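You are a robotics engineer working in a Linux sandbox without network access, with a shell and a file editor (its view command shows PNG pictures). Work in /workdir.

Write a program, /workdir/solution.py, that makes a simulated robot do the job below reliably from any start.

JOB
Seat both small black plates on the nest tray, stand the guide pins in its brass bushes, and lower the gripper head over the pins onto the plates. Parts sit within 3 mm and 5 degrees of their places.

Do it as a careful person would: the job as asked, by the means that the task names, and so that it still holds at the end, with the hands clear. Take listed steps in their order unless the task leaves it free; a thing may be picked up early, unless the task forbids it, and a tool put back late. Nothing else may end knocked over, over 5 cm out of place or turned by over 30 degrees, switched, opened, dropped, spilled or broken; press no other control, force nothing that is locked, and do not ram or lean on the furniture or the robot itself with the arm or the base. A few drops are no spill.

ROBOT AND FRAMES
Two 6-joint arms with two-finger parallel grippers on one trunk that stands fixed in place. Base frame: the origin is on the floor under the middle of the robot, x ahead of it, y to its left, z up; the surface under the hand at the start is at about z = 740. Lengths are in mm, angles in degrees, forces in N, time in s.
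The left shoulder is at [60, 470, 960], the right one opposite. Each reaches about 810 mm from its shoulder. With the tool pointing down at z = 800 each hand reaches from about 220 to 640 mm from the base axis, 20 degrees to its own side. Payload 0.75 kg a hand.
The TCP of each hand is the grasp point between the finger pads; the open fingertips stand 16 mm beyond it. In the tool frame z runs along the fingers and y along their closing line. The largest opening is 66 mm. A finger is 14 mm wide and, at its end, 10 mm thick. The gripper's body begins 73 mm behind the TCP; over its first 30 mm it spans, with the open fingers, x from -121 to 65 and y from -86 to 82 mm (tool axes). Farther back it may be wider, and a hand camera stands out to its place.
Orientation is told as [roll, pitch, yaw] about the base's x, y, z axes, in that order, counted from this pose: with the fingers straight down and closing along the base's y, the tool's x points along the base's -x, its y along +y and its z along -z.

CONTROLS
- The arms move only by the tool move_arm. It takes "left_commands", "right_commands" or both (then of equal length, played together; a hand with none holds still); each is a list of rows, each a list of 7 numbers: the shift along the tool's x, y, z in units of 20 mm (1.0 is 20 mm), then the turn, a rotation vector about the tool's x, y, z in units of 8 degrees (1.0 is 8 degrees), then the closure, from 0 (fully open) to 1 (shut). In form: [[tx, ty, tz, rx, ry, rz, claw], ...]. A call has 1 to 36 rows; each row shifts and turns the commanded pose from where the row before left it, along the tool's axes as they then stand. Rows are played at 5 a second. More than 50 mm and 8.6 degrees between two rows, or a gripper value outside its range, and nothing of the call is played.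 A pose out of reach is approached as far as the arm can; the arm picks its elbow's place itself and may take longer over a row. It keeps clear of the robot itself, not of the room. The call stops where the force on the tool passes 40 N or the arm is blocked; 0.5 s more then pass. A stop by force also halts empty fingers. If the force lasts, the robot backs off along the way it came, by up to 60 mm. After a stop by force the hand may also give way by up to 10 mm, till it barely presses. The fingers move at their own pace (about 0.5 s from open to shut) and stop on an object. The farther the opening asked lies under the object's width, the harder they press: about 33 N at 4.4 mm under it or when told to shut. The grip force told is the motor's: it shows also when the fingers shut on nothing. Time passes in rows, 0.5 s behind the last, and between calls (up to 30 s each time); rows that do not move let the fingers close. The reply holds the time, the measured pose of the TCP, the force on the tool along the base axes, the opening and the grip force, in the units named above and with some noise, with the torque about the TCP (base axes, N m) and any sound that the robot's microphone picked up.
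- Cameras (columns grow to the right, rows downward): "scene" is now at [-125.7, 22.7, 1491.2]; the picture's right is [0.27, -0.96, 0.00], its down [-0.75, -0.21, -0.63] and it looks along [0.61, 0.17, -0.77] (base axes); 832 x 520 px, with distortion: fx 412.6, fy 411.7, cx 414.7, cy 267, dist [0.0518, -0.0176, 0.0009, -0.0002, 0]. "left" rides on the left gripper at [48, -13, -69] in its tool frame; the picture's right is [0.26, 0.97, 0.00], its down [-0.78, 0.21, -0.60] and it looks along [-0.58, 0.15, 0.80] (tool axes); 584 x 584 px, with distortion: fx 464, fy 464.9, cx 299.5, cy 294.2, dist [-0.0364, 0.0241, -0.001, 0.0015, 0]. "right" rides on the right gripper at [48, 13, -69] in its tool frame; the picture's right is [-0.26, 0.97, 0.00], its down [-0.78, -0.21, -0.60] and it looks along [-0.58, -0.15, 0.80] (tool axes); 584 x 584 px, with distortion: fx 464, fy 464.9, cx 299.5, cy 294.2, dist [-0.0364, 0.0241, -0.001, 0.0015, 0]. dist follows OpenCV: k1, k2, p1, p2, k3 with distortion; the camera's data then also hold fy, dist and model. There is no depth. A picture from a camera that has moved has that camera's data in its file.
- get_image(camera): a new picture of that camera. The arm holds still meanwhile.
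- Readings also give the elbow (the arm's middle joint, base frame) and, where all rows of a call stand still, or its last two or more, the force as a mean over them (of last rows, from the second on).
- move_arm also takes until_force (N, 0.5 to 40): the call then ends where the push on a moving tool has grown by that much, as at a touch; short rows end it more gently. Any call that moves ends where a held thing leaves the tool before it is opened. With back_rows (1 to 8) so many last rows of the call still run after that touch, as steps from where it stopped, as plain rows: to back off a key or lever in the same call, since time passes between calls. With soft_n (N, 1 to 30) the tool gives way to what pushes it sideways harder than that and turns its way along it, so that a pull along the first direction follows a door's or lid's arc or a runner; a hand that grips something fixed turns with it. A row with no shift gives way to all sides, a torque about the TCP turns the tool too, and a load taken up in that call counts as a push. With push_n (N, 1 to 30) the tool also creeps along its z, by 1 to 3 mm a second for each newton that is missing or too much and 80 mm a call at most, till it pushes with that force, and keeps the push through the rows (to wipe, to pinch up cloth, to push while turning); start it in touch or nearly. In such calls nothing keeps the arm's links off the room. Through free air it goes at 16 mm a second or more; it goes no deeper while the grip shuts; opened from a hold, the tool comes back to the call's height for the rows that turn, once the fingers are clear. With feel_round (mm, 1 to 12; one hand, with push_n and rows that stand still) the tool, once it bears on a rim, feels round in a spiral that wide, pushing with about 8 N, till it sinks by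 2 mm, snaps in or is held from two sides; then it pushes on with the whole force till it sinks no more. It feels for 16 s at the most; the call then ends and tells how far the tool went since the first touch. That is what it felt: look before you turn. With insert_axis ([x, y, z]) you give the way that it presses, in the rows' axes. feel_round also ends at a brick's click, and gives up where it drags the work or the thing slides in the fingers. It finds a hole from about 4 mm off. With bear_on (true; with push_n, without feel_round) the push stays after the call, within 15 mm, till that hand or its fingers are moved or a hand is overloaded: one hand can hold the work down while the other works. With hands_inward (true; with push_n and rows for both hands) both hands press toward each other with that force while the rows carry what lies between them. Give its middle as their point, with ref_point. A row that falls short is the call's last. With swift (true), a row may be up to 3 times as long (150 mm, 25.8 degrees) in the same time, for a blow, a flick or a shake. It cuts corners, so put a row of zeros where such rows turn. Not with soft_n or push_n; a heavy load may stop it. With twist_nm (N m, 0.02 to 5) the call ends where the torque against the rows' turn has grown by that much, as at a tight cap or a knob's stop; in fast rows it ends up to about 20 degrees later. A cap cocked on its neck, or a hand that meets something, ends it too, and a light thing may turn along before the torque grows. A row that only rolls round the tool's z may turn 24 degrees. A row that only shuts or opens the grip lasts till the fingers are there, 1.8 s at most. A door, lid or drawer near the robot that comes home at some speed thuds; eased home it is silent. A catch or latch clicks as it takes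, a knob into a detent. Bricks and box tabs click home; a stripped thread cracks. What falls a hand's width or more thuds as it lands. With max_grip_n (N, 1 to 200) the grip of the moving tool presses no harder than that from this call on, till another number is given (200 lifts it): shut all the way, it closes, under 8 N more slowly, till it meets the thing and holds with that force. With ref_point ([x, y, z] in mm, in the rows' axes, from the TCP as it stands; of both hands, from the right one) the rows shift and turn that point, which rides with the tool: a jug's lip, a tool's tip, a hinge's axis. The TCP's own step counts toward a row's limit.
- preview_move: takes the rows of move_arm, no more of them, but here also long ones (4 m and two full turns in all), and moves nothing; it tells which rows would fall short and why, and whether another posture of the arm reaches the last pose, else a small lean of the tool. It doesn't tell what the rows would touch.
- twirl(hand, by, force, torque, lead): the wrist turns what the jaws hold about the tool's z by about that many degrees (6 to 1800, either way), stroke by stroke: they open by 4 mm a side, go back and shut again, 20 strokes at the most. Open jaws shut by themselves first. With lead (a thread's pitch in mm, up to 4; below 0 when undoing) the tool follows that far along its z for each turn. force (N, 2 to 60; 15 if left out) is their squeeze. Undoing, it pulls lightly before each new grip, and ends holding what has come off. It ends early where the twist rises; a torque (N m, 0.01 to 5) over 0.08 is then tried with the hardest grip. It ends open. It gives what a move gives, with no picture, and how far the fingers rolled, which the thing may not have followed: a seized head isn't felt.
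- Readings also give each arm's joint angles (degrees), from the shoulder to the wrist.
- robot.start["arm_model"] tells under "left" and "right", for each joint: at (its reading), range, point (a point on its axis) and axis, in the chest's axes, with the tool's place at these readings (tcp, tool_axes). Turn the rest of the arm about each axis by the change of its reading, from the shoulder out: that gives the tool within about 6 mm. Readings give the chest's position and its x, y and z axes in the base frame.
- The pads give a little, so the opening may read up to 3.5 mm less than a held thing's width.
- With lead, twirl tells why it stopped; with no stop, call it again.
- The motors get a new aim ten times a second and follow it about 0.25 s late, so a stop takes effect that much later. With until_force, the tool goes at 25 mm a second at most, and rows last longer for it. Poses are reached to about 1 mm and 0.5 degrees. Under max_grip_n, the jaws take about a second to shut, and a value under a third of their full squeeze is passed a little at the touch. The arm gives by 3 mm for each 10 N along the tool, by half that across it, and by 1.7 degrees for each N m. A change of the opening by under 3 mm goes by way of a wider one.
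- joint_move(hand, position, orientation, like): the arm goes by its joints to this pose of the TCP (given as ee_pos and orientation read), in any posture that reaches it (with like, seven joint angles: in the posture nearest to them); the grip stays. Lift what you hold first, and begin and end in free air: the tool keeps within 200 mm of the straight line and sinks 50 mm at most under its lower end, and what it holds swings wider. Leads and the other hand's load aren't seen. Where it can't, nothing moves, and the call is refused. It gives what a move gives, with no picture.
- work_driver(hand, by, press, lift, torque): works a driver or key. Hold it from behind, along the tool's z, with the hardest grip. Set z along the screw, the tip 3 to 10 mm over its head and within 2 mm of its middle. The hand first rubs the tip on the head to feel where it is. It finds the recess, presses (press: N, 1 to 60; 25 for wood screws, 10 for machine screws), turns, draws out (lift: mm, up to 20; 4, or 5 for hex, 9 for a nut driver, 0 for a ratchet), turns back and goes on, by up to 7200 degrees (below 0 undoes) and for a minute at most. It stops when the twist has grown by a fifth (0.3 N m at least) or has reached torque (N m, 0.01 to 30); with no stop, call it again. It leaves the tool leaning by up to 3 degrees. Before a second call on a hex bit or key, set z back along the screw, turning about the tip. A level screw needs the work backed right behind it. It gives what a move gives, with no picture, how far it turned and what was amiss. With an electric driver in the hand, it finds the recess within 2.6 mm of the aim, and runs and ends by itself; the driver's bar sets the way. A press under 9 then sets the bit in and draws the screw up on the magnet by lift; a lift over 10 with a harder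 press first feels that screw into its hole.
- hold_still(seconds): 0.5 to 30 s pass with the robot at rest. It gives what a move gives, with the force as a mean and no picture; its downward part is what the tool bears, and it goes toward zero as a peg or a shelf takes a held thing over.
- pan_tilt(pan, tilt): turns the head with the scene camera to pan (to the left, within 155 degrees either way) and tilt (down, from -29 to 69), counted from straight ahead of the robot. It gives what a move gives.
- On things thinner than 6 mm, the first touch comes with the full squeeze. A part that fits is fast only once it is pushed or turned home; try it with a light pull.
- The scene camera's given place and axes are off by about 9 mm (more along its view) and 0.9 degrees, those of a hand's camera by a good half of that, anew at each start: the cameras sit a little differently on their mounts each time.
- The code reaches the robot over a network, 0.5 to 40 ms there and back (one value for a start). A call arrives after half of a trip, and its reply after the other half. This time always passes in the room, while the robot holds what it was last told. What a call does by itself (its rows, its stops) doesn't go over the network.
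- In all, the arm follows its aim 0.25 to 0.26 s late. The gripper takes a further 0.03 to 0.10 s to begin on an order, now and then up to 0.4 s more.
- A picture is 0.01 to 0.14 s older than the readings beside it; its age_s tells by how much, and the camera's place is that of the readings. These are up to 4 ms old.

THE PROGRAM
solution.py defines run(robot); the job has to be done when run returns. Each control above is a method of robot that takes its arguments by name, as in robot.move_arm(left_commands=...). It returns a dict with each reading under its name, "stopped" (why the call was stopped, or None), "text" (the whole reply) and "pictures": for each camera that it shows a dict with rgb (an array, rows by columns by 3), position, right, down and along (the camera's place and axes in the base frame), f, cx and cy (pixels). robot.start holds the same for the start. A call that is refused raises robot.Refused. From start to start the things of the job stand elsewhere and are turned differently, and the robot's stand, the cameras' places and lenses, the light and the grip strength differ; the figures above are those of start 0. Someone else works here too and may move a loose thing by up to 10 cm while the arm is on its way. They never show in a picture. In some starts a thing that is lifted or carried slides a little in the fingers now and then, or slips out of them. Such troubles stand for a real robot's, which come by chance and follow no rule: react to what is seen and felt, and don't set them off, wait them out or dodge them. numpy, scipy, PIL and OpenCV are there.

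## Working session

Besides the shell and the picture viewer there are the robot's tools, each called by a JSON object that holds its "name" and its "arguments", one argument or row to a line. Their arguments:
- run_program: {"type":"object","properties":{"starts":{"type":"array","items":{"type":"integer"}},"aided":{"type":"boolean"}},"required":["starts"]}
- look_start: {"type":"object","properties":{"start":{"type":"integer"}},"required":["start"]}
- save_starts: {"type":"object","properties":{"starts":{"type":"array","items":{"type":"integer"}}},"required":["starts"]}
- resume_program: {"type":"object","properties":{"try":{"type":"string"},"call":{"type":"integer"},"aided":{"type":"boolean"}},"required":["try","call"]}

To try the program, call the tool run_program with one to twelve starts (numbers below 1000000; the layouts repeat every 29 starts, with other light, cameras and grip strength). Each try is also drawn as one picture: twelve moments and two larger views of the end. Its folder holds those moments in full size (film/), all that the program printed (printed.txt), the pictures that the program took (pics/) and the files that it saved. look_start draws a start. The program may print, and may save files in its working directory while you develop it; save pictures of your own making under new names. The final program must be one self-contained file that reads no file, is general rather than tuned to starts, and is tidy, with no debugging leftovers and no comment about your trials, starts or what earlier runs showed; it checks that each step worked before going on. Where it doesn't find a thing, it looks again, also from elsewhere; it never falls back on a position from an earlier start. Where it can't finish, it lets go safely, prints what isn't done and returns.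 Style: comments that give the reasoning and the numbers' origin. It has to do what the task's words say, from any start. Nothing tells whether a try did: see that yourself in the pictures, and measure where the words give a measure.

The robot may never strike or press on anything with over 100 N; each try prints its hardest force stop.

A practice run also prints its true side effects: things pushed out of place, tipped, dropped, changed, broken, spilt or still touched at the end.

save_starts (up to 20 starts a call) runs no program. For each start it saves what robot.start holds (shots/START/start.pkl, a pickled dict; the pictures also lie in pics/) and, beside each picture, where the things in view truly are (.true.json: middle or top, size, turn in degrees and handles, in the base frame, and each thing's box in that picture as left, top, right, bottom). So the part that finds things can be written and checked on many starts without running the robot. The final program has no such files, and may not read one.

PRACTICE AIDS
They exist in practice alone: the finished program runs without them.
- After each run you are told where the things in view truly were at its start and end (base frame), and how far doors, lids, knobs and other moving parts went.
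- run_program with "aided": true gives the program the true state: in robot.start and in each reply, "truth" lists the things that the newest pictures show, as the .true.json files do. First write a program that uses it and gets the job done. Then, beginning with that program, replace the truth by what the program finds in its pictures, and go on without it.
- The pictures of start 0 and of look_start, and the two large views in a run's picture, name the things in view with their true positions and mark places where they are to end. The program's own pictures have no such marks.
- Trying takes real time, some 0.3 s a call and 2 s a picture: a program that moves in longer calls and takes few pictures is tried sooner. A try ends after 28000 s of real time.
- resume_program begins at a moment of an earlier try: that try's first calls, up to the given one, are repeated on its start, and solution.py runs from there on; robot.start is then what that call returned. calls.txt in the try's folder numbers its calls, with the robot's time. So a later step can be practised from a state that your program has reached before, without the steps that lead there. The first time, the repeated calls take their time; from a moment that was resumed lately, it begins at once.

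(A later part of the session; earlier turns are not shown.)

```bash
cd /workdir && cat src/19_linkage.py src/20_arm.py src/30_room.py
```

```text
# ---------------------------------------------------------------- an arm's kinematics
# Lengths and joint ranges are those of robot.start["arm_model"].

SHOULDER = {"left": np.array([60.0, 470.0, 960.0]), "right": np.array([60.0, -470.0, 960.0])}
UPPER_ARM, FOREARM, HAND = np.array([60.0, 0.0, 300.0]), 300.0, 199.7
# The ranges less a margin. The elbow is straight at 11 degrees and the wrist at 0: near these
# a small step of the tool takes a large one of the joints.
JOINT_MIN = np.array([-170, -100, 26, -120, 14, -170])
JOINT_MAX = np.array([170, 68, 168, 120, 122, 170])
# The mass (kg) that the upper arm, the forearm and the hand each carry at their end, for an arm of this build.
CARRIED = np.array([2.08, 1.21, 0.41])
# The shoulder holds any load, but raises only so much moment (kg m): briskly, surely if slowly, and at best.
EASY_MOMENT, SURE_MOMENT, MOST_MOMENT = 1.05, 1.12, 1.2


class Linkage:
    """An arm and its camera as they truly are: as given, but for errors that differ at each start."""
    # The usual size of these errors: the shoulder's pose, the joints' zeros, the camera's mount.
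    ERRORS = np.array([6, 2.5, 1.5, 0.25, 0.45, 0.01, 0.7, 0.5, 0.5, 2.5, 2.5, 2.5, 3, 3, 7, 0.4, 0.4, 0.4])

    def __init__(self, side):
        self.side = side
        # The arms mirror each other, so the joints that turn about a link count the other way on the left.
        self.sense = np.array([-1, 1, 1, -1, 1, -1]) if side == "left" else np.ones(6)
        self.given_mount = camera_mount(side)
        self.tune(np.zeros(18))

    def tune(self, errors):
        self.errors = errors
        self.base = shift(SHOULDER[self.side]) @ nudge(errors[:6])
        self.offsets = errors[6:12]
        self.mount = self.given_mount @ nudge(errors[12:])

    def links(self, q):
        """Elbow, wrist and tool pose at the true joint angles q."""
        a = np.radians(q) * self.sense
        R = self.base[:3, :3] @ about_z(a[0]) @ about_y(a[1])
        elbow = self.base[:3, 3] + R @ UPPER_ARM
        R = R @ about_y(a[2])
        wrist = elbow + FOREARM * R[:, 2]
        R = R @ about_z(a[3]) @ about_y(a[4]) @ about_z(a[5])
        return elbow, wrist, pose(R, wrist + HAND * R[:, 2])

    def forward(self, q):
        return self.links(q)[2]

    def moment(self, q, weight):
        """What the arm and a load in its hand weigh on the shoulder."""
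        elbow, wrist, tool = self.links(q)
        links = np.diff([self.base[:3, 3], elbow, wrist, tool[:3, 3]], axis=0)[:, :2]
        return (CARRIED + weight) @ links @ unit(links[0] + links[1]) / 1000

    def eye(self, reading):
        """The camera's pose at these joint readings."""
        return self.forward(reading + self.offsets) @ self.mount

    def solve(self, T, slack=0.0):
        """True joint angles, elbow up, for a tool pose; None where it is out of comfortable reach."""
        x, y, z = ((T[:3, 3] - HAND * T[:3, 2] - self.base[:3, 3]) @ self.base[:3, :3]).tolist()
        d, upper, kink = math.hypot(x, y, z), math.hypot(*UPPER_ARM), math.atan2(UPPER_ARM[0], UPPER_ARM[2])
        if not 50 < d < upper + FOREARM:
            return None
        waist = math.atan2(y, x)
        shoulder = math.acos(z / d) - math.acos((upper ** 2 + d ** 2 - FOREARM ** 2) / (2 * upper * d)) - kink
        elbow = math.pi + kink - math.acos((upper ** 2 + FOREARM ** 2 - d ** 2) / (2 * upper * FOREARM))
        M = (self.base[:3, :3] @ about_z(waist) @ about_y(shoulder + elbow)).T @ T[:3, :3]
        wrist = math.atan2(M[1, 2], M[0, 2]), math.acos(min(max(M[2, 2], -1), 1)), math.atan2(M[2, 1], -M[2, 0])
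        q = np.degrees([waist, shoulder, elbow, *wrist]) * self.sense
        inside = (q - self.offsets >= JOINT_MIN - slack) & (q - self.offsets <= JOINT_MAX + slack)
        return q if inside.all() else None


# ---------------------------------------------------------------- moving an arm

# How far the arm's weight drags the shoulder and elbow below their aim.
SAG = np.array([0.0, 0.6, 0.35, 0.0, 0.0, 0.0])
# What a miss counts: sideways in full, height and tilt little, as things are set down by feel,
# and a degree of yaw what it makes at the head's bushes.
MISS_WEIGHTS = np.array([1.0, 1.0, 0.3, 0.6, 0.6, 1.5])
TOUCH = 10.0  # N: over what friction mostly puts into the force reading during a short move


class Arm(Linkage):
    """One arm, moved in true poses."""

    def __init__(self, robot, side):
        super().__init__(side)
        self.robot, self.given = robot, Linkage(side)
        self.wound = np.zeros(6)  # how far each joint's aim is ahead of it, within the dead band
        self.claw = 0.0
        self.load = None  # what the hand holds, with its pose in the tool frame
        self.holding = 0.0  # the opening when it was gripped
        self.take(robot.start)

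    def take(self, reply):
        self.reply = reply
        # The third of the seven joints is fixed. The angles are less noisy than the pose reading.
        self.reading = np.delete(np.array(reply[self.side + "_joint angles"], float), 2)
        self.width = reply[self.side + "_gripper_width"]
        self.force = np.array(reply[self.side + "_force"], float)
        return reply

    @property
    def q(self):
        return self.reading + self.offsets

    @property
    def tool(self):
        return self.forward(self.q)

    @property
    def weight(self):
        return WEIGHTS[self.load.shape] if self.load else 0.0

    @property
    def cloud(self):
        """Points on the hand and its load."""
        return np.vstack([HAND_POINTS, finger_points(self.width)] + ([self.load.cloud] if self.load else []))

    def lost(self):
        """Whether the fingers have shut on the place of what they held."""
        return self.load is not None and self.width < min(self.holding - 4, 6)

    def dead_band(self, q):
        """Half the play that friction gives each joint, from stepping the arm to and fro.

        The shoulder's grows with the load on it, and so with the hand's distance.
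        """
        distance = np.linalg.norm((self.forward(q)[:3, 3] - SHOULDER[self.side])[:2])
        return np.array([0.12, 0.22 + 0.00105 * distance, 0.42, 0.1, 0.1, 0.1])

    def rest(self):
        """Wait till the joints stand still."""
        for _ in range(8):
            before = self.reading
            self.take(self.robot.hold_still(seconds=0.5))
            if np.abs(self.reading - before).max() < 0.15:
                return

    def send(self, rows, **options):
        return self.take(self.robot.move_arm(**{self.side + "_commands": rows}, **options))

    def play(self, path, rest=1, **options):
        """Run through true joint angles. Each joint is aimed a dead band ahead, so that it follows.

        Rows count from the commanded pose, which is never told, so they are built as steps from
        where the arm is read to be. Returns False if the move was stopped.
        """
        begin = last = self.q
        aim, rows = self.given.forward(self.reading + self.wound - SAG), []
        for q in path:
            band, shoulder = self.dead_band(q), (last + self.wound)[1]
            self.wound = np.clip(self.wound + 15 * (q - last), -band, band)
            goal = self.given.forward(q - self.offsets + self.wound - SAG)
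            step = numbers(inverse(aim) @ goal)
            rise = (shoulder - (q + self.wound)[1]) / 0.4 if self.moment(last, self.weight) > EASY_MOMENT else 0
            parts = int(max(np.linalg.norm(step[:3]) / 48, np.linalg.norm(step[3:]) / 8.4, rise)) + 1
            for i in range(parts):
                row = numbers(inverse(nudge(step * i / parts)) @ nudge(step * (i + 1) / parts))
                rows.append([*map(float, row / [20, 20, 20, 8, 8, 8]), self.claw])
            last, aim = q, goal
        rows += [[0.0] * 6 + [self.claw]] * rest
        for first in range(0, len(rows), 36):
            if self.send(rows[first:first + 36], **options)["stopped"]:
                self.wound = np.zeros(6)
                return False
        if np.abs(last - begin).max() < 3:
            self.wound = np.clip(self.wound + last - self.q, -band, band)
        return True

    def line(self, goal, step=25.0, **options):
        """Go straight to a pose, step mm a row."""
        here = self.tool
        spin = numbers(goal @ inverse(here))[3:]
        way = goal[:3, 3] - here[:3, 3]
        count = int(max(np.linalg.norm(way) / step, np.linalg.norm(spin) / 6)) + 1
        path = [self.solve(shift(here[:3, 3] + way * t) @ turn(spin * t) @ pose(here[:3, :3]), slack=8)
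                for t in np.arange(1, count + 1) / count]
        if any(q is None for q in path):
            raise Mishap("a straight move leaves the %s arm's reach" % self.side)
        return self.play(path, **options)

    def lift(self, height):
        """Go straight up to a height. Where the shoulder is overloaded the elbow does it, and the hand tilts a little."""
        for _ in range(3):
            here, path = self.tool, [self.q]
            across = unit(np.cross(UP, here[:3, 3] - SHOULDER[self.side]))
            for z in np.linspace(here[2, 3], height, int(abs(height - here[2, 3]) / 8) + 2)[1:]:
                tilts = (self.solve(shift(*here[:2, 3], z) @ turn(across * tilt) @ pose(here[:3, :3]), slack=8)
                         for tilt in np.arange(0, 20, 0.25))
                path += itertools.islice((q for q in tilts if q is not None and self.manages(path[-1], q)), 1)
            if height - here[2, 3] < 5 or len(path) == 1 or not self.play(path[1:]):
                return

    def withdraw(self, distance):
        """Back away along the fingers; where the reach ends, straight up."""
        here = self.tool
        way = (self.solve(here @ shift(0, 0, -back), slack=8) for back in np.arange(distance, 0, -10)[::-1])
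        self.play(list(itertools.takewhile(lambda q: q is not None, way)) or [self.q])
        self.lift(here[2, 3] - distance * here[2, 2] - 5)

    def manages(self, begin, end, moment=SURE_MOMENT):
        """Whether the shoulder is strong enough for this small step."""
        return end[1] > begin[1] - 0.02 or self.moment(end, self.weight) < moment

    def miss(self, q, goal, point):
        T = self.forward(q)
        return MISS_WEIGHTS * np.r_[carry(T, point) - carry(goal, point), numbers(T @ inverse(goal))[3:]]

    def correct(self, goal, point, **options):
        """One step toward a pose near by, for a point of the tool's frame.

        The big joints stick, so they are left alone when nearly right, and the wrist makes up for them.
        """
        q, want = self.q, self.solve(goal, slack=8)
        if want is None:
            raise Mishap("a place lies beyond the %s arm's reach" % self.side)
        q = np.where(np.abs(want - q) > (0.12, 0.17, 0.22, 0, 0, 0), want, q)
        q[3:] = least_squares(lambda wrist: self.miss(np.r_[q[:3], wrist], goal, point), q[3:], max_nfev=4).x
        return self.play([q], **options)

    def settle(self, goal, point=(0, 0, 0), tolerance=0.8, tries=8):
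        """Take out what friction left over."""
        for _ in range(tries):
            if np.linalg.norm(self.miss(self.q, goal, point)) < tolerance or not self.correct(goal, point):
                return

    def sink(self, goal, point):
        """Go down to a pose, or till something bears the load. Friction too can stop the hand, so it tries harder."""
        for force in (TOUCH, 1.5 * TOUCH, 2 * TOUCH):
            before = carry(self.tool, point)[2]
            self.line(goal, step=4, until_force=force)
            height = carry(self.tool, point)[2]
            note('  sink', self.miss(self.q, goal, point) / MISS_WEIGHTS, self.force)  # DEV
            if height < carry(goal, point)[2] + 3.5 or self.lost() or force > TOUCH and height > before - 1:
                return

    def feel(self, radius):
        """Press the load down lightly and feel round for its hole."""
        self.send([[0.0] * 6 + [self.claw]] * 3, push_n=5, feel_round=radius, insert_axis=(-self.tool[2, :3]).tolist())
        self.wound = np.zeros(6)

    def open(self, width, **options):
        self.claw = float(np.clip(1 - width / OPENING, 0, 1))
        self.send([[0.0] * 6 + [self.claw]] * 3, **options)

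    def swing(self, q, step=40.0):
        """Go to the joint angles q, all joints together, starting and ending gently."""
        begin = self.q
        poses = [self.forward(begin + (q - begin) * t) for t in np.linspace(0, 1, 9)]
        length, turned = np.sum([gap(a, b) for a, b in zip(poses, poses[1:])], axis=0)
        count = int(max(length / step, turned / 7)) + 2
        pace = np.minimum(np.minimum(np.arange(count) + 1, count - np.arange(count)), 2.0)
        return self.play([begin + (q - begin) * t for t in np.cumsum(pace) / pace.sum()], rest=2)


# ---------------------------------------------------------------- keeping clear of things

FAR = 2000.0
# What stands round the work area, as boxes (x from, x to, y from, y to, height) from the tray's middle,
# measured in the pictures: the wall, a sign on the right, the valves, their base and their leads.
BOXES = [(540, FAR, -FAR, FAR, 900), (328, FAR, -FAR, -440, 320), (144, 290, 224, FAR, 53), (130, 300, 206, FAR, 13),
         (-FAR, 130, 188, FAR, 18)]
SIGN = [(x, y, z) for x, z in ((328, 0), (528, 330), (FAR, 330), (FAR, 0)) for y in (143, FAR)]  # it leans back
PLATFORM = (200.0, 95.0)  # the robot's own deck: its front edge, and its height over the bench


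def furniture(tray):
    """The fixed things, as the corners of convex bodies."""
    bodies = [lattice((x0, y0, 0), (x1, y1, height), 3 * FAR) for x0, x1, y0, y1, height in BOXES] + [np.array(SIGN)]
    return ([body + (*tray.pose[:2, 3], TABLE) for body in bodies]
            + [lattice((-FAR, -FAR, TABLE), (PLATFORM[0], FAR, TABLE + PLATFORM[1]), 3 * FAR)]
            + [cylinder(250, 0, 60).corners + shoulder for shoulder in SHOULDER.values()])


class Relief:
    """The height of what stands on the bench, on a grid. A hand is free while it stays above it."""
    CELL, LOW, HIGH = 2.0, np.array([0.0, -800.0]), np.array([1000.0, 800.0])

    def __init__(self, things, bodies=()):
        self.height = np.full(self.cells(self.HIGH)[::-1], TABLE, "f4")
        self.grown = {}
        for corners in [carry(thing.pose, solid.corners) for thing in things for solid in thing.shape.solids] + list(bodies):
            self.add(corners)

    def cells(self, points):
        return np.round((points[..., :2] - self.LOW) / self.CELL).astype("i4")

    def add(self, corners):
        """Raise the grid to the top of a convex body."""
        inside = cv2.fillConvexPoly(np.zeros(self.height.shape, "u1"), cv2.convexHull(self.cells(corners)), 1)
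        rows, columns = np.nonzero(inside)
        planes = Solid(corners).planes
        planes = planes[planes[:, 2] > 0.5]
        places = np.c_[columns, rows] * self.CELL + self.LOW
        top = ((-planes[:, 3] - places @ planes[:, :2].T) / planes[:, 2]).min(1, initial=corners[:, 2].max())
        self.height[rows, columns] = np.maximum(self.height[rows, columns], top)

    def under(self, points, margin):
        """The greatest height within margin of each point."""
        if margin not in self.grown:
            size = 2 * round(margin / self.CELL) + 1
            self.grown[margin] = cv2.dilate(self.height, cv2.getStructuringElement(cv2.MORPH_ELLIPSE, (size, size)))
        cells = np.clip(self.cells(points), 0, np.array(self.height.shape[::-1]) - 1)
        return self.grown[margin][cells[..., 1], cells[..., 0]]

    def clearance(self, points, margin, floor=0.0):
        """How far the points stay above all that is within margin, and above a floor over the bench."""
        return float((points[..., 2] - np.maximum(self.under(points, margin), TABLE + floor)).min())


def arm_points(arm, q, cloud):
    """The hand's cloud at these joint angles, and points along the underside of the forearm."""
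    elbow, wrist, tool = arm.links(q)
    return np.vstack([carry(tool, cloud), np.linspace(wrist, elbow, 8)[:-2] - 40 * UP])


def route(arm, begin, end, relief, floor, moment):
    """Joint angles to pass on a free way from begin to end, or None.

    Raising the shoulder, and folding the elbow if need be, lifts the hand from any posture.
    The first and last stretch may be as tight as the ends are; the rest stays above floor.
    """
    cloud = arm.cloud

    def room(q, margin, floor=0.0):
        return relief.clearance(arm_points(arm, q, cloud), margin, floor)

    def free(a, b, margin, least, floor=0.0):
        path = np.linspace(a, b, int(np.abs(b - a) @ (1, 1, 1, 0.4, 0.4, 0.25)) + 2)
        return (all(arm.manages(*step, moment) for step in zip(path, path[1:]))
                and all(room(q, margin, floor) >= least for q in path))

    def raised(q, outward):
        least = min(room(q, 6) - 2, 6)
        options = [q + (0, -lift, fold * lift, 0, -fold * lift / 2, 0) for lift in (0, 3, 6, 10, 15, 22, 30, 40)
                   for fold in ((0, 1) if lift else (0,))]
        return [o for o in options if o[2] < JOINT_MAX[2] and room(o, 16, floor) >= 16
                and free(*(q, o)[::1 if outward else -1], 6, least)]

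    def unburdened(q):
        """Ways to where the shoulder can rise: up by the elbow, then the hand tucked in by the wrist and the elbow."""
        least = min(room(q, 6) - 2, 6)
        ways = itertools.product(range(0, 36, 5), range(0, 80, 8), range(0, 25, 6))
        for up, tuck, fold in sorted(ways, key=lambda way: np.dot(way, (2, 1, 2))):
            high = q + (0, 0, -up, 0, up, 0)
            tucked = high + (0, 0, fold, 0, tuck, 0)
            if (high[2] > 16 and tucked[4] < JOINT_MAX[4] + 6 and arm.moment(tucked, arm.weight) < moment - 0.01
                    and free(q, high, 6, least) and free(high, tucked, 6, least) and (not tuck or room(tucked, 16) > 25)):
                yield [high, tucked]

    landings = raised(end, False)
    for first in itertools.islice(unburdened(begin), 6):
        ways = itertools.product(raised(first[-1], True), landings)
        for a, b in sorted(ways, key=lambda way: np.abs(way[0] - first[-1]).sum() + np.abs(way[1] - end).sum()):
            if free(a, b, 16, 16, floor):
                way = [begin, *first, a, b, end]
                return [q for before, q in zip(way, way[1:]) if (q != before).any()] or [end]
    return None
```

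```bash
cd /workdir && cat src/35_plan.py src/40_cell.py
```

```text
# ---------------------------------------------------------------- choosing a grip, a hand and a way

LIFT = 45.0  # how far a thing goes straight up: out of its hole, and over its neighbours
REGRIP = 6.0  # what it counts, beside the costs of grips and stances, to put a thing down and take it anew


class Grip:
    """A way to hold a shape: the tool's pose in its frame, the width between the pads, and a cost.

    A rough grip only serves to fetch a thing that no good one can reach.
    """

    def __init__(self, shape, T, width, cost=0.0, rough=False):
        self.shape, self.pose, self.width, self.cost, self.rough = shape, T, width, cost, rough
        points = carry(inverse(T), shape.cloud)
        between = (np.abs(points[:, :2]) < (20, 45)).all(1)
        self.overlap = FINGERTIP + 5 - points[between, 2].min(initial=FINGERTIP)  # back so far, the tips are clear of it
        self.approach = self.overlap + 35  # and from here the hand has a last look

    def fits(self):
        hand = np.vstack([HAND_POINTS, finger_points(self.width + 8)])
        return all(self.shape.distance(carry(self.pose @ shift(0, 0, -back), hand)) > 1.5 for back in (0, 10, 20, 30))


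def tips_at(point, axes, depth=0.0):
    """The tool's pose with the middle of the fingertips at point, or by depth past it."""
    return shift(point) @ axes @ shift(0, 0, depth - FINGERTIP)


def tips_down_to(along, height, lean, skew=0):
    """The same for a hand that leans along x, with the pads' lower corner at a height."""
    tilt = np.radians(lean)
    return tips_at((along + PAD * np.tan(tilt), 0, height + PAD * abs(np.sin(tilt))), tool_axes(skew, lean))


def askew(width, skew):
    """The opening that it takes to hold something of this width at an angle."""
    return width / np.cos(np.radians(skew)) + 2 * PAD * abs(np.tan(np.radians(skew)))


def plate_grips():
    """Across the plate, down to its underside, or past that where there is room.

    Far off the hand has to lean the way that the arm points, and so may have to take a plate askew.
    """
    for lean, along, height in itertools.product((0, 12, 24, 34, 43, -12, -24, -33, -40), range(-32, 33, 16), (0.5, -4, 2.5)):
        yield Grip(PLATE, tips_down_to(along, height, lean), 46, (lean / 25) ** 2 + (along / 20) ** 2 + max(height + 1, 0) ** 2 / 8)
    for lean, along, skew in itertools.product((24, 34, 43, -33, -40), range(-32, 33, 8), (-24, -16, -8, 8, 16, 24)):
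        cost = 4 + (lean / 25) ** 2 + (along / 20) ** 2 + (skew / 8) ** 2
        yield Grip(PLATE, tips_down_to(along, 0.5, lean, skew), askew(46, skew), cost, True)


def pin_grips():
    """From above and deep, which holds it in line. Only a pin that lies is taken at a slant by the very tips."""
    for lean, height in itertools.product((0, 12, 24, 36, -12, -24, -36), (48, 62, 76)):
        yield Grip(PIN, tips_at((0, 0, height), tool_axes(0, lean), 14), 12, (lean / 25) ** 2 + (height - 48) / 14)
    for lean in (50, 60, 70, 90, -50, -60, -70, -90):
        yield Grip(PIN, tips_at((0, 0, 52), tool_axes(0, lean), 1), 12, 3 + (lean / 40) ** 2)


def head_grips():
    """By its block: across the beam or, as is needed to stand it up when it lies on its side, along the beam.

    Far off it is taken by its knob, from any side. If it lies there, the hand leans along the beam and
    takes it from knob to beam, above the hoses, or at worst by a bush.
    """
    for lean in (0, 12, 24, 34, 44, -12, -24, -34, -44):
        yield Grip(HEAD, tips_at((0, 0, GRIP_Z), tool_axes(0, lean), 12), 40, (lean / 25) ** 2)
    for lean in (0, 15, 30, 45, 52, 60, 75, 90, -15, -30, -45, -52, -60, -75, -90):
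        yield Grip(HEAD, tips_at((0, 0, GRIP_Z + 7), tool_axes(90, lean), 10), 44, 1 + (lean / 40) ** 2)
    for lean in (105, 120, 130, -105, -120, -130):
        yield Grip(HEAD, tips_at((0, 0, GRIP_Z + 7), tool_axes(90, lean), 2), 44, (lean / 45) ** 2, True)
    for spin, lean in itertools.product(range(0, 180, 20), (20, 30, 40, -20, -30, -40)):
        yield Grip(HEAD, turn(0, 0, spin) @ tips_down_to(-3 * np.sign(lean), 82, lean), 34, 12 + (lean / 30) ** 2, True)
    for side, lean in itertools.product((turn(90, 0, 0), turn(-90, 0, 0)), (0, 15, 30, 38, 45, 50, -15, -30, -38, -45)):
        yield Grip(HEAD, shift(0, 0, 62.4) @ side @ tips_down_to(0, 3, lean), 57, 3 + (lean / 30) ** 2, True)
        for skew in (-24, -16, -8, 0, 8, 16, 24):
            T = shift(0, 0, 43.8) @ side @ tips_down_to(-(BUSH_Y - 5) * np.sign(lean or 1), -11, lean, skew)
            yield Grip(HEAD, T, askew(20, skew), 25 + (lean / 30) ** 2 + (skew / 12) ** 2, True)


GRIPS = {shape: list(filter(Grip.fits, grips))
         for shape, grips in ((PLATE, plate_grips()), (PIN, pin_grips()), (HEAD, head_grips()))}
# The turns that leave a shape as it is.
SYMMETRIES = {PLATE: [turn(0, 0, 0), turn(0, 0, 180)], HEAD: [turn(0, 0, 0), turn(0, 0, 180)],
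              PIN: [end @ turn(0, 0, spin) for end in (np.eye(4), shift(0, 0, PIN_LENGTH) @ turn(180, 0, 0))
                    for spin in range(0, 360, 15)]}
# Room beside each finger, and beside that to the next thing, with what each pair costs.
FINGER_ROOM = [(8, 6, 0.0), (6, 4, 0.5), (4.5, 2, 1.5), (3.5, 0, 4.0)]


class Stance:
    """An arm that holds a thing at one pose in one grip, as it is picked up or put down."""

    def __init__(self, arm, grip, T, opening, cost):
        self.arm, self.grip, self.pose, self.opening, self.cost = arm, grip, T, opening, cost


def stance(arm, grip, T, relief):
    """The stance, if the hand can come in along its fingers and go straight up from there; else None."""
    tool = T @ grip.pose
    if tool[2, 2] > -0.3:
        return None
    path = []
    for back, up in ((0, 0), (grip.approach, 0), (0, LIFT), (0, 1.5 * LIFT)):
        path.append(arm.solve(pose(tool[:3, :3], tool[:3, 3] - back * tool[:3, 2] + up * UP)))
        if path[-1] is None or np.abs(path[-1] - path[0]).max() > 50:
            return None
    for beside, margin, cost in FINGER_ROOM:
        opening = min(grip.width + 2 * beside, OPENING)
        if relief.clearance(carry(tool, finger_points(opening)), margin) > -1:  # the tips may brush what it lies on
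            break
    else:
        return None
    body = min(relief.clearance(arm_points(arm, q, HAND_POINTS), 8) for q in path[:2])
    # A stretched arm is less exact, a straight wrist has to swing round, and no joint should be near its end.
    least, most = np.min(path, 0), np.abs(path).max(0)
    strain = [(45 - least[2]) / 10, (35 - least[4]) / 10, (most[1] - 64) / 3, (most[5] - 145) / 15, (most[3] - 50) / 30,
              (20 - body) / 12, (arm.moment(path[0], WEIGHTS[grip.shape]) - 1.1) / 0.08]
    return Stance(arm, grip, T, opening, cost + np.sum(np.maximum(strain, 0) ** 2)) if body > 5 else None


def stances(T, relief, holds):
    """For each hold (an arm and a grip) that works on a thing at T, its best stance."""
    best = {}
    for arm, grip in holds:
        options = [stance(arm, grip, T @ same, relief) for same in SYMMETRIES[grip.shape]]
        if any(options):
            best[arm, grip] = min(filter(None, options), key=lambda option: option.cost)
    return best


class Plan:
    """The cheapest way to bring a shape to a goal, with new grips on the way where no one grip serves both ends."""

    def __init__(self, shape, goal, arms, others, tray):
        self.shape, self.goal, self.others, self.tray = shape, goal, others, tray
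        self.relief = Relief(others, furniture(tray))
        self.holds = list(itertools.product(arms, GRIPS[shape]))
        self.direct = True  # whether the thing may go straight to the goal

    def free_spots(self):
        """Poses where the thing can be left: on the bench, or a plate also across the tray's bosses or the rest's ribs."""
        props = Relief([thing for thing in self.others if self.shape is PLATE and thing.shape in (TRAY, REST)])
        rests = {PLATE: [resting(PLATE, 4)], PIN: [resting(PIN, 6, 0, 90)],
                 HEAD: [resting(HEAD, 45.4), resting(HEAD, 20, 90), resting(HEAD, 20, -90)]}[self.shape]
        for x, y, yaw, rest in itertools.product(range(-32, 300, 32), range(-256, 161, 32), range(0, 180, 30), rests):
            T = shift(*self.tray.pose[:2, 3] + (x, y), 0) @ turn(0, 0, yaw) @ rest
            rim, points = carry(T, self.shape.points), carry(T, self.shape.cloud)
            ground = props.under(rim, 0)
            borne = rim[ground > ground.max() - 0.5] - carry(T, self.shape.middle)
            firm = ground.max() == TABLE or all((borne @ about_z(a)[:, 0]).max() > 13 for a in np.arange(0, 6.3, 0.2))
            points[:, 2] = ground.max() + np.maximum(points[:, 2] - TABLE - 10, 0)  # what overhangs does so by 10 mm
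            if firm and points[:, 0].min() > self.tray.pose[0, 3] - 85 and self.relief.clearance(points, 10) > -0.5:
                yield shift(0, 0, ground.max() - TABLE) @ T

    def spots(self):
        """The free spots, cheapest first, each after what it costs to get from there to the goal."""
        holds = [hold for hold in self.holds if not hold[1].rough][::3 if self.shape is PLATE else 1]  # enough to judge by
        onward = {hold: put.cost for hold, put in stances(self.goal, self.relief, holds).items()}
        tables = [(T, stances(T, self.relief, holds)) for T in self.free_spots()]
        for _ in range(2):
            costs = [REGRIP + gap(T, self.goal)[0] / 300
                     + min((hold[1].cost + pick.cost + onward.get(hold, np.inf) for hold, pick in table.items()), default=np.inf)
                     for T, table in tables]
            for cost, (_, table) in zip(costs, tables):
                for hold, put in table.items():
                    onward[hold] = min(onward.get(hold, np.inf), put.cost + cost)
        return sorted(((cost, T) for cost, (T, _) in zip(costs, tables) if cost < np.inf), key=lambda spot: spot[0])

    def put(self, hold, limit=np.inf, regrip=True, drops=(0,)):
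        """The best stance to put the thing down in, with the cost of all that follows; None if none is under limit.

        Where the fingertips would meet the bench first, it may be let go from a small height.
        """
        best = stances(self.goal, self.relief, [hold]).get(hold) if self.direct and not hold[1].rough else None
        if best:
            best.final, limit = True, min(limit, best.cost)
        for (cost, T), drop in itertools.product(self.spots if regrip and limit > REGRIP + 1 else (), drops):
            if cost >= limit:
                break
            put = stances(shift(drop * UP) @ T, self.relief, [hold]).get(hold)
            if put and put.cost + cost + drop / 2 < limit:
                best, limit = put, put.cost + cost + drop / 2
                best.final, best.cost, best.pose = False, limit, shift(-drop * UP) @ put.pose
        return best if best and best.cost <= limit else None

    def pick(self, T, regrip=True):
        """The cost of the whole way from the pose T, and the stance to pick the thing up in."""
        picks = sorted(stances(T, self.relief, self.holds).values(), key=lambda pick: pick.grip.cost + pick.cost)
        least, best = np.inf, None
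        for further in (False, True) if regrip else (False,):
            for pick in picks:
                cost = pick.grip.cost + pick.cost
                put = self.put((pick.arm, pick.grip), least - cost, further) if cost < least else None
                if put:
                    least, best = cost + put.cost, pick
        return least, best


# ---------------------------------------------------------------- looking, and calibrating on the tray

# Out to the sides, where an idle arm is out of the other's way and of the scene camera's.
PARKED = {"left": shift(330, 520, 1020) @ tool_axes(10), "right": shift(330, -520, 1020) @ tool_axes(-10)}
# Things may have been moved unseen, so an empty hand travels above the tallest of them, a standing pin.
HEADROOM = 120.0
# The tray is seen from these sides: azimuth from the arm's own, lean, distance.
TRAY_VIEWS = [(-140, -30, 300), (-35, -5, 210), (0, 20, 250), (35, 10, 420), (70, -20, 330), (140, -35, 360)]
# From the tray's middle: spots whose views overlap on the mat behind and to the right of it.
SURVEY_SPOTS = {"left": [(130, 50), (300, 40), (280, -60), (150, -140), (30, -200)],
                "right": [(230, -140), (230, -260), (110, -300), (0, -280)]}
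WORK_AREA = np.array([(-90, -460, -4), (440, 220, 96)])
COUNTS = {HEAD: 1, PLATE: 2, CASE: 2, BLOCK: 1, REST: 1, STAND: 1, PIN: 2}
# The share of its edges that a thing shows at least where it truly is. A pin mirrors what is round it.
FAIR_SCORE = {PLATE: 0.7, PIN: 0.45, HEAD: 0.62, **{shape: 0.65 for shape in (CASE, BLOCK, REST, STAND)}}


class Cell:
    """The robot, and what it knows of the bench."""

    def __init__(self, robot):
        self.robot = robot
        self.arms = {side: Arm(robot, side) for side in SHOULDER}
        self.tray, self.things = None, []

    def relief(self, without=None):
        return Relief(self.others(without), furniture(self.tray))

    def nearest_arm(self, spot):
        return self.arms["left" if spot[1] > 0 else "right"]

    def picture(self, arm):
        arm.rest()
        view = View(self.robot.get_image(camera=arm.side)["pictures"][arm.side], np.eye(4))
        view.arm, view.reading, view.width = arm, arm.reading, arm.width
        return self.aim(view)

    @staticmethod
    def aim(view):
        """Give a hand's view its camera pose and finger mask from the arm's present calibration."""
        view.camera = view.arm.eye(view.reading)
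        view.uncover()
        for finger in fingers(view.width)[0].solids:
            view.cover(carry(inverse(view.arm.mount), finger.corners))
        return view

    def travel(self, arm, goal):
        """Move a hand to a pose by a free way. A load is carried low, so that it can't fall far."""
        for other in self.arms.values():
            if other is not arm and gap(other.tool, PARKED[other.side])[0] > 80 and goal is not PARKED[arm.side]:
                self.travel(other, PARKED[other.side])
        end, relief, floor = arm.solve(goal, slack=8), self.relief(), 0 if arm.load else HEADROOM
        way = end is not None and (route(arm, arm.q, end, relief, floor, SURE_MOMENT)
                                   or route(arm, arm.q, end, relief, floor, MOST_MOMENT))
        if not way:
            raise Mishap("the %s arm finds no free way" % arm.side)
        for q in way:
            if not arm.swing(q):
                raise Mishap("the %s arm was stopped on its way: %s" % (arm.side, arm.reply["stopped"]))

    def viewpoint(self, arm, target, distance, azimuth, lean):
        """The free tool pose nearest to these wishes that shows target clear of the fingers."""
        relief, cloud = self.relief(), np.vstack([HAND_POINTS, finger_points(OPENING)])
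        sight = carry(pose(arm.mount[:3, :3]), unit(np.array([0, -0.22, 1])))
        azimuth += heading(target - SHOULDER[arm.side])
        wishes = itertools.product(range(-180, 180, 10), range(-45, 46, 5), (1, 1.2, 1.5, 1.9))
        for spin, tilt, far in sorted(wishes, key=lambda w: 0.3 * abs(w[0]) + abs(w[1] - lean) + 100 * w[2]):
            axes = tool_axes(azimuth + spin, tilt)
            T = shift(target - carry(axes, arm.mount[:3, 3] + sight * distance * far)) @ axes
            q = arm.solve(T)
            if q is not None and abs(q[3]) < 60 and q[2] > 32 and relief.clearance(arm_points(arm, q, cloud), 24, HEADROOM) > 25:
                return T
        return None

    def look(self, arm, target, distance, azimuth=0.0, lean=-10.0):
        """A list with the hand's view of target; empty if it can't be seen from anywhere."""
        T = self.viewpoint(arm, np.array(target, float), distance, azimuth, lean)
        if T is None:
            return []
        self.travel(arm, T)
        return [self.picture(arm)]

    def find_tray(self):
        """Find the tray roughly with the scene camera, which is up to 3 cm off on the bench."""
        for pan, tilt in ((3, 50), (20, 55), (-15, 55), (10, 42)):
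            self.robot.pan_tilt(pan=pan, tilt=tilt)
            shot = self.robot.get_image(camera="scene")["pictures"]["scene"]
            axes = Rotation.from_matrix(np.array([shot["right"], shot["down"], shot["along"]]).T).as_matrix()
            view = View(shot, pose(axes, shot["position"]))
            edges = EdgeMap([view], (220, -300, TABLE - 12), (620, 400, TABLE + 52))
            guesses = edges.search(TRAY, [shift(0, 0, TABLE + dz) for dz in (-16, 0, 16)], 5, yaws=(-90, 90))
            best = max((refine(guess, [view], (4, 2.5), (15, 15, 15, 2, 2, 5)) for guess in guesses),
                       key=lambda thing: thing.score)
            if best.score > 0.55:
                eye, middle = view.camera[:3, 3], best.middle
                place = eye + (middle - eye) * (TABLE + TRAY.middle[2] - eye[2]) / (middle[2] - eye[2])
                self.tray = Thing(TRAY, shift(*place[:2], TABLE) @ turn(0, 0, heading(best.pose[:3, 0])))
                return
        raise GiveUp("the nest tray was not found")

    def sight_tray(self, view):
        """The camera's pose in the tray's frame, and its covariance; None if the tray doesn't show well."""
        middle, yaw = self.tray.middle, heading(self.tray.pose[:3, 0])
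        edges = EdgeMap([view], middle - (70, 70, 45), middle + (70, 70, 65))
        guesses = edges.search(TRAY, [shift(0, 0, TABLE + dz) for dz in range(-40, 41, 8)], 3, (yaw - 10, yaw + 12))
        fits = [refine(guess, [view], (12, 6, 3, 2), (20, 20, 20, 5, 5, 5)) for guess in guesses]
        best = max(fits, key=lambda thing: thing.score, default=None)
        if best is None or best.score < 0.7 or best.support < 150:
            return None
        _, covariance = fit(TRAY, [view], lambda x: [inverse(view.camera @ nudge(x)) @ best.pose],
                            (20, 20, 20, 5, 5, 5), (2,))
        return inverse(best.pose) @ view.camera, covariance

    def sight_fingers(self, arm, views):
        """The camera's mount as the open fingers show it, and its covariance."""
        bare = [copy.copy(view) for view in views]
        for view in bare:
            view.uncover()
        shape = fingers(np.mean([view.width for view in views]))[1]
        x, covariance = fit(shape, bare, lambda x: [inverse(arm.mount @ nudge(x))] * len(bare),
                            (4, 4, 4, 0.5, 0.5, 0.5), (20, 10, 5, 2.5))
        return arm.mount @ nudge(x), covariance

    def adjust(self, sightings, mounts):
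        """Solve for the arms' errors and the tray's pose, which lies flat on the bench."""
        spread = np.r_[20, 20, 0.3, 0.02, 0.02, 2, Linkage.ERRORS, Linkage.ERRORS]
        noise = np.diag([0.4, 0.4, 0.4, 0.08, 0.08, 0.08]) ** 2  # readings come in tenths of a degree
        level = shift(*self.tray.pose[:2, 3], TABLE) @ turn(0, 0, heading(self.tray.pose[:3, 0]))

        def weighed(seen, covariance, expected):
            miss = np.linalg.solve(np.linalg.cholesky(covariance + noise), numbers(inverse(seen) @ expected))
            return miss / (1 + miss @ miss / 25) ** 0.35  # a sighting that is far out counts little

        def misses(x):
            self.tray = Thing(TRAY, level @ nudge(x[:6]))
            for arm, errors in zip(self.arms.values(), x[6:].reshape(2, -1)):
                arm.tune(errors)
            return np.concatenate(
                [weighed(self.tray.pose @ camera, covariance, arm.eye(reading))
                 for arm, reading, camera, covariance in sightings]
                + [weighed(*mounts[arm], arm.mount) for arm in mounts] + [x / spread])

        guess = np.concatenate([np.zeros(6)] + [arm.errors for arm in self.arms.values()])
        misses(least_squares(misses, guess, x_scale=spread, ftol=1e-4).x)

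    def calibrate(self):
        """See the tray from several sides with each hand. Returns the views."""
        views, sightings, mounts = [], [], {}
        for arm in self.arms.values():
            own, seen = [], 0
            for attempt, (azimuth, lean, distance) in enumerate(TRAY_VIEWS * 2):
                if attempt >= len(TRAY_VIEWS) and seen >= 5:
                    break
                for view in self.look(arm, self.tray.middle, distance, azimuth + 20 * (attempt // 6), lean):
                    own.append(view)
                    sighting = self.sight_tray(view)
                    if sighting:
                        seen += 1
                        sightings.append((arm, view.reading, *sighting))
                        self.adjust(sightings, mounts)
            if seen < 3:
                raise GiveUp("the %s hand's camera doesn't see the tray well enough" % arm.side)
            mounts[arm] = self.sight_fingers(arm, own)
            self.adjust(sightings, mounts)
            views += own + self.overlook(arm)
        return [self.aim(view) for view in views]

    def overlook(self, arm, azimuth=0.0):
        """Views of the work area on the arm's side.

        The camera looks ahead of the fingers, so far spots are seen steeply only with the hand turned round.
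        """
        views = []
        for i, spot in enumerate(SURVEY_SPOTS[arm.side]):
            target = self.tray.pose[:3, 3] + (*spot, 0)
            far = np.linalg.norm((target - SHOULDER[arm.side])[:2]) > 560
            views += self.look(arm, target, 370, azimuth + (-1) ** i * (150 if far else 25), -35 if far else -15)
        return views

    def of(self, shape):
        return [thing for thing in self.things if thing.shape is shape]

    def others(self, thing):
        return [other for other in self.things + [self.tray] if other is not thing]

    def survey(self, views):
        """Bring the list of things up to date: check the known ones in these views, and seek the rest."""
        for thing in list(self.things):
            best = showing(thing, views)
            if best:
                there = refine(thing, best, (3, 2), (1, 1, 1, 0.7, 0.7, 1), self.others(thing))
                near = refine(thing, best, (8, 4, 2), (3, 3, 2, 2, 2, 3), self.others(thing))
                note('  check', thing.shape.name, there.score, near.score, near.support, numbers(inverse(thing.pose) @ near.pose))  # DEV
                if near.support > 40 and max(there.score, near.score) < FAIR_SCORE[thing.shape] - 0.1:
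                    self.things.remove(thing)
                elif near.support > 40 and near.score > there.score + 0.15:
                    thing.pose = grounded(near).pose
        edges = EdgeMap(views, *(self.tray.pose[:3, 3] + WORK_AREA))
        for thing in self.others(None):
            edges.erase(thing)
        for rests in (RESTS, ODD_RESTS):
            for shape in [shape for shape in COUNTS if shape in rests]:
                while len(self.of(shape)) < COUNTS[shape]:
                    found = self.find_at_home(shape, views) or find(shape, rests[shape], edges, views, self.others(None))
                    if found is None:
                        break
                    note('  found', shape.name, found.score, found.middle, numbers(found.pose)[3:], truth(shape.name, found.middle))  # DEV
                    self.things.append(grounded(found))
                    edges.erase(found)

    def find_at_home(self, shape, views):
        """A part not yet known that is in its place on the tray, or a pin in the block; else None."""
        homes = [self.tray.pose @ place for place in PLACES.get(shape, ())]
        homes += [block.pose @ shift(x, 0, PIN_FLOOR) for block in self.of(BLOCK) for x in (-PIN_X, PIN_X) if shape is PIN]
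        for home in homes:
            part = Thing(shape, home)
            if showing(part, views) and all(np.linalg.norm(part.middle - known.middle) > 15 for known in self.of(shape)):
                part = refine(part, showing(part, views), (4, 2), (1, 1, 1, 1, 1, 1), self.others(None))
                note('  home?', shape.name, part.score, part.support, part.middle)  # DEV
                if part.score > FAIR_SCORE[shape]:
                    return part
        return None

    def missing(self):
        return [shape.name for shape in PLACES if len(self.of(shape)) < COUNTS[shape]]

    def search(self, views):
        """Survey these views, and as long as a part is missing look the whole bench over from new sides."""
        self.survey(views)
        for azimuth in (0, 60, -60):
            if self.missing():
                for arm in self.arms.values():
                    views = views + self.look(arm, self.tray.middle, 380, azimuth) + self.overlook(arm, azimuth + 15)
                self.survey(views)

    def look_round(self, arm, spot):
        """Find out anew what lies round a spot on the bench."""
        spot = (*spot[:2], TABLE + 20)
        self.search([view for azimuth, lean in ((-35, -15), (35, -15), (150, -30))
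                     for view in self.look(arm, spot, 340, azimuth, lean)])
```

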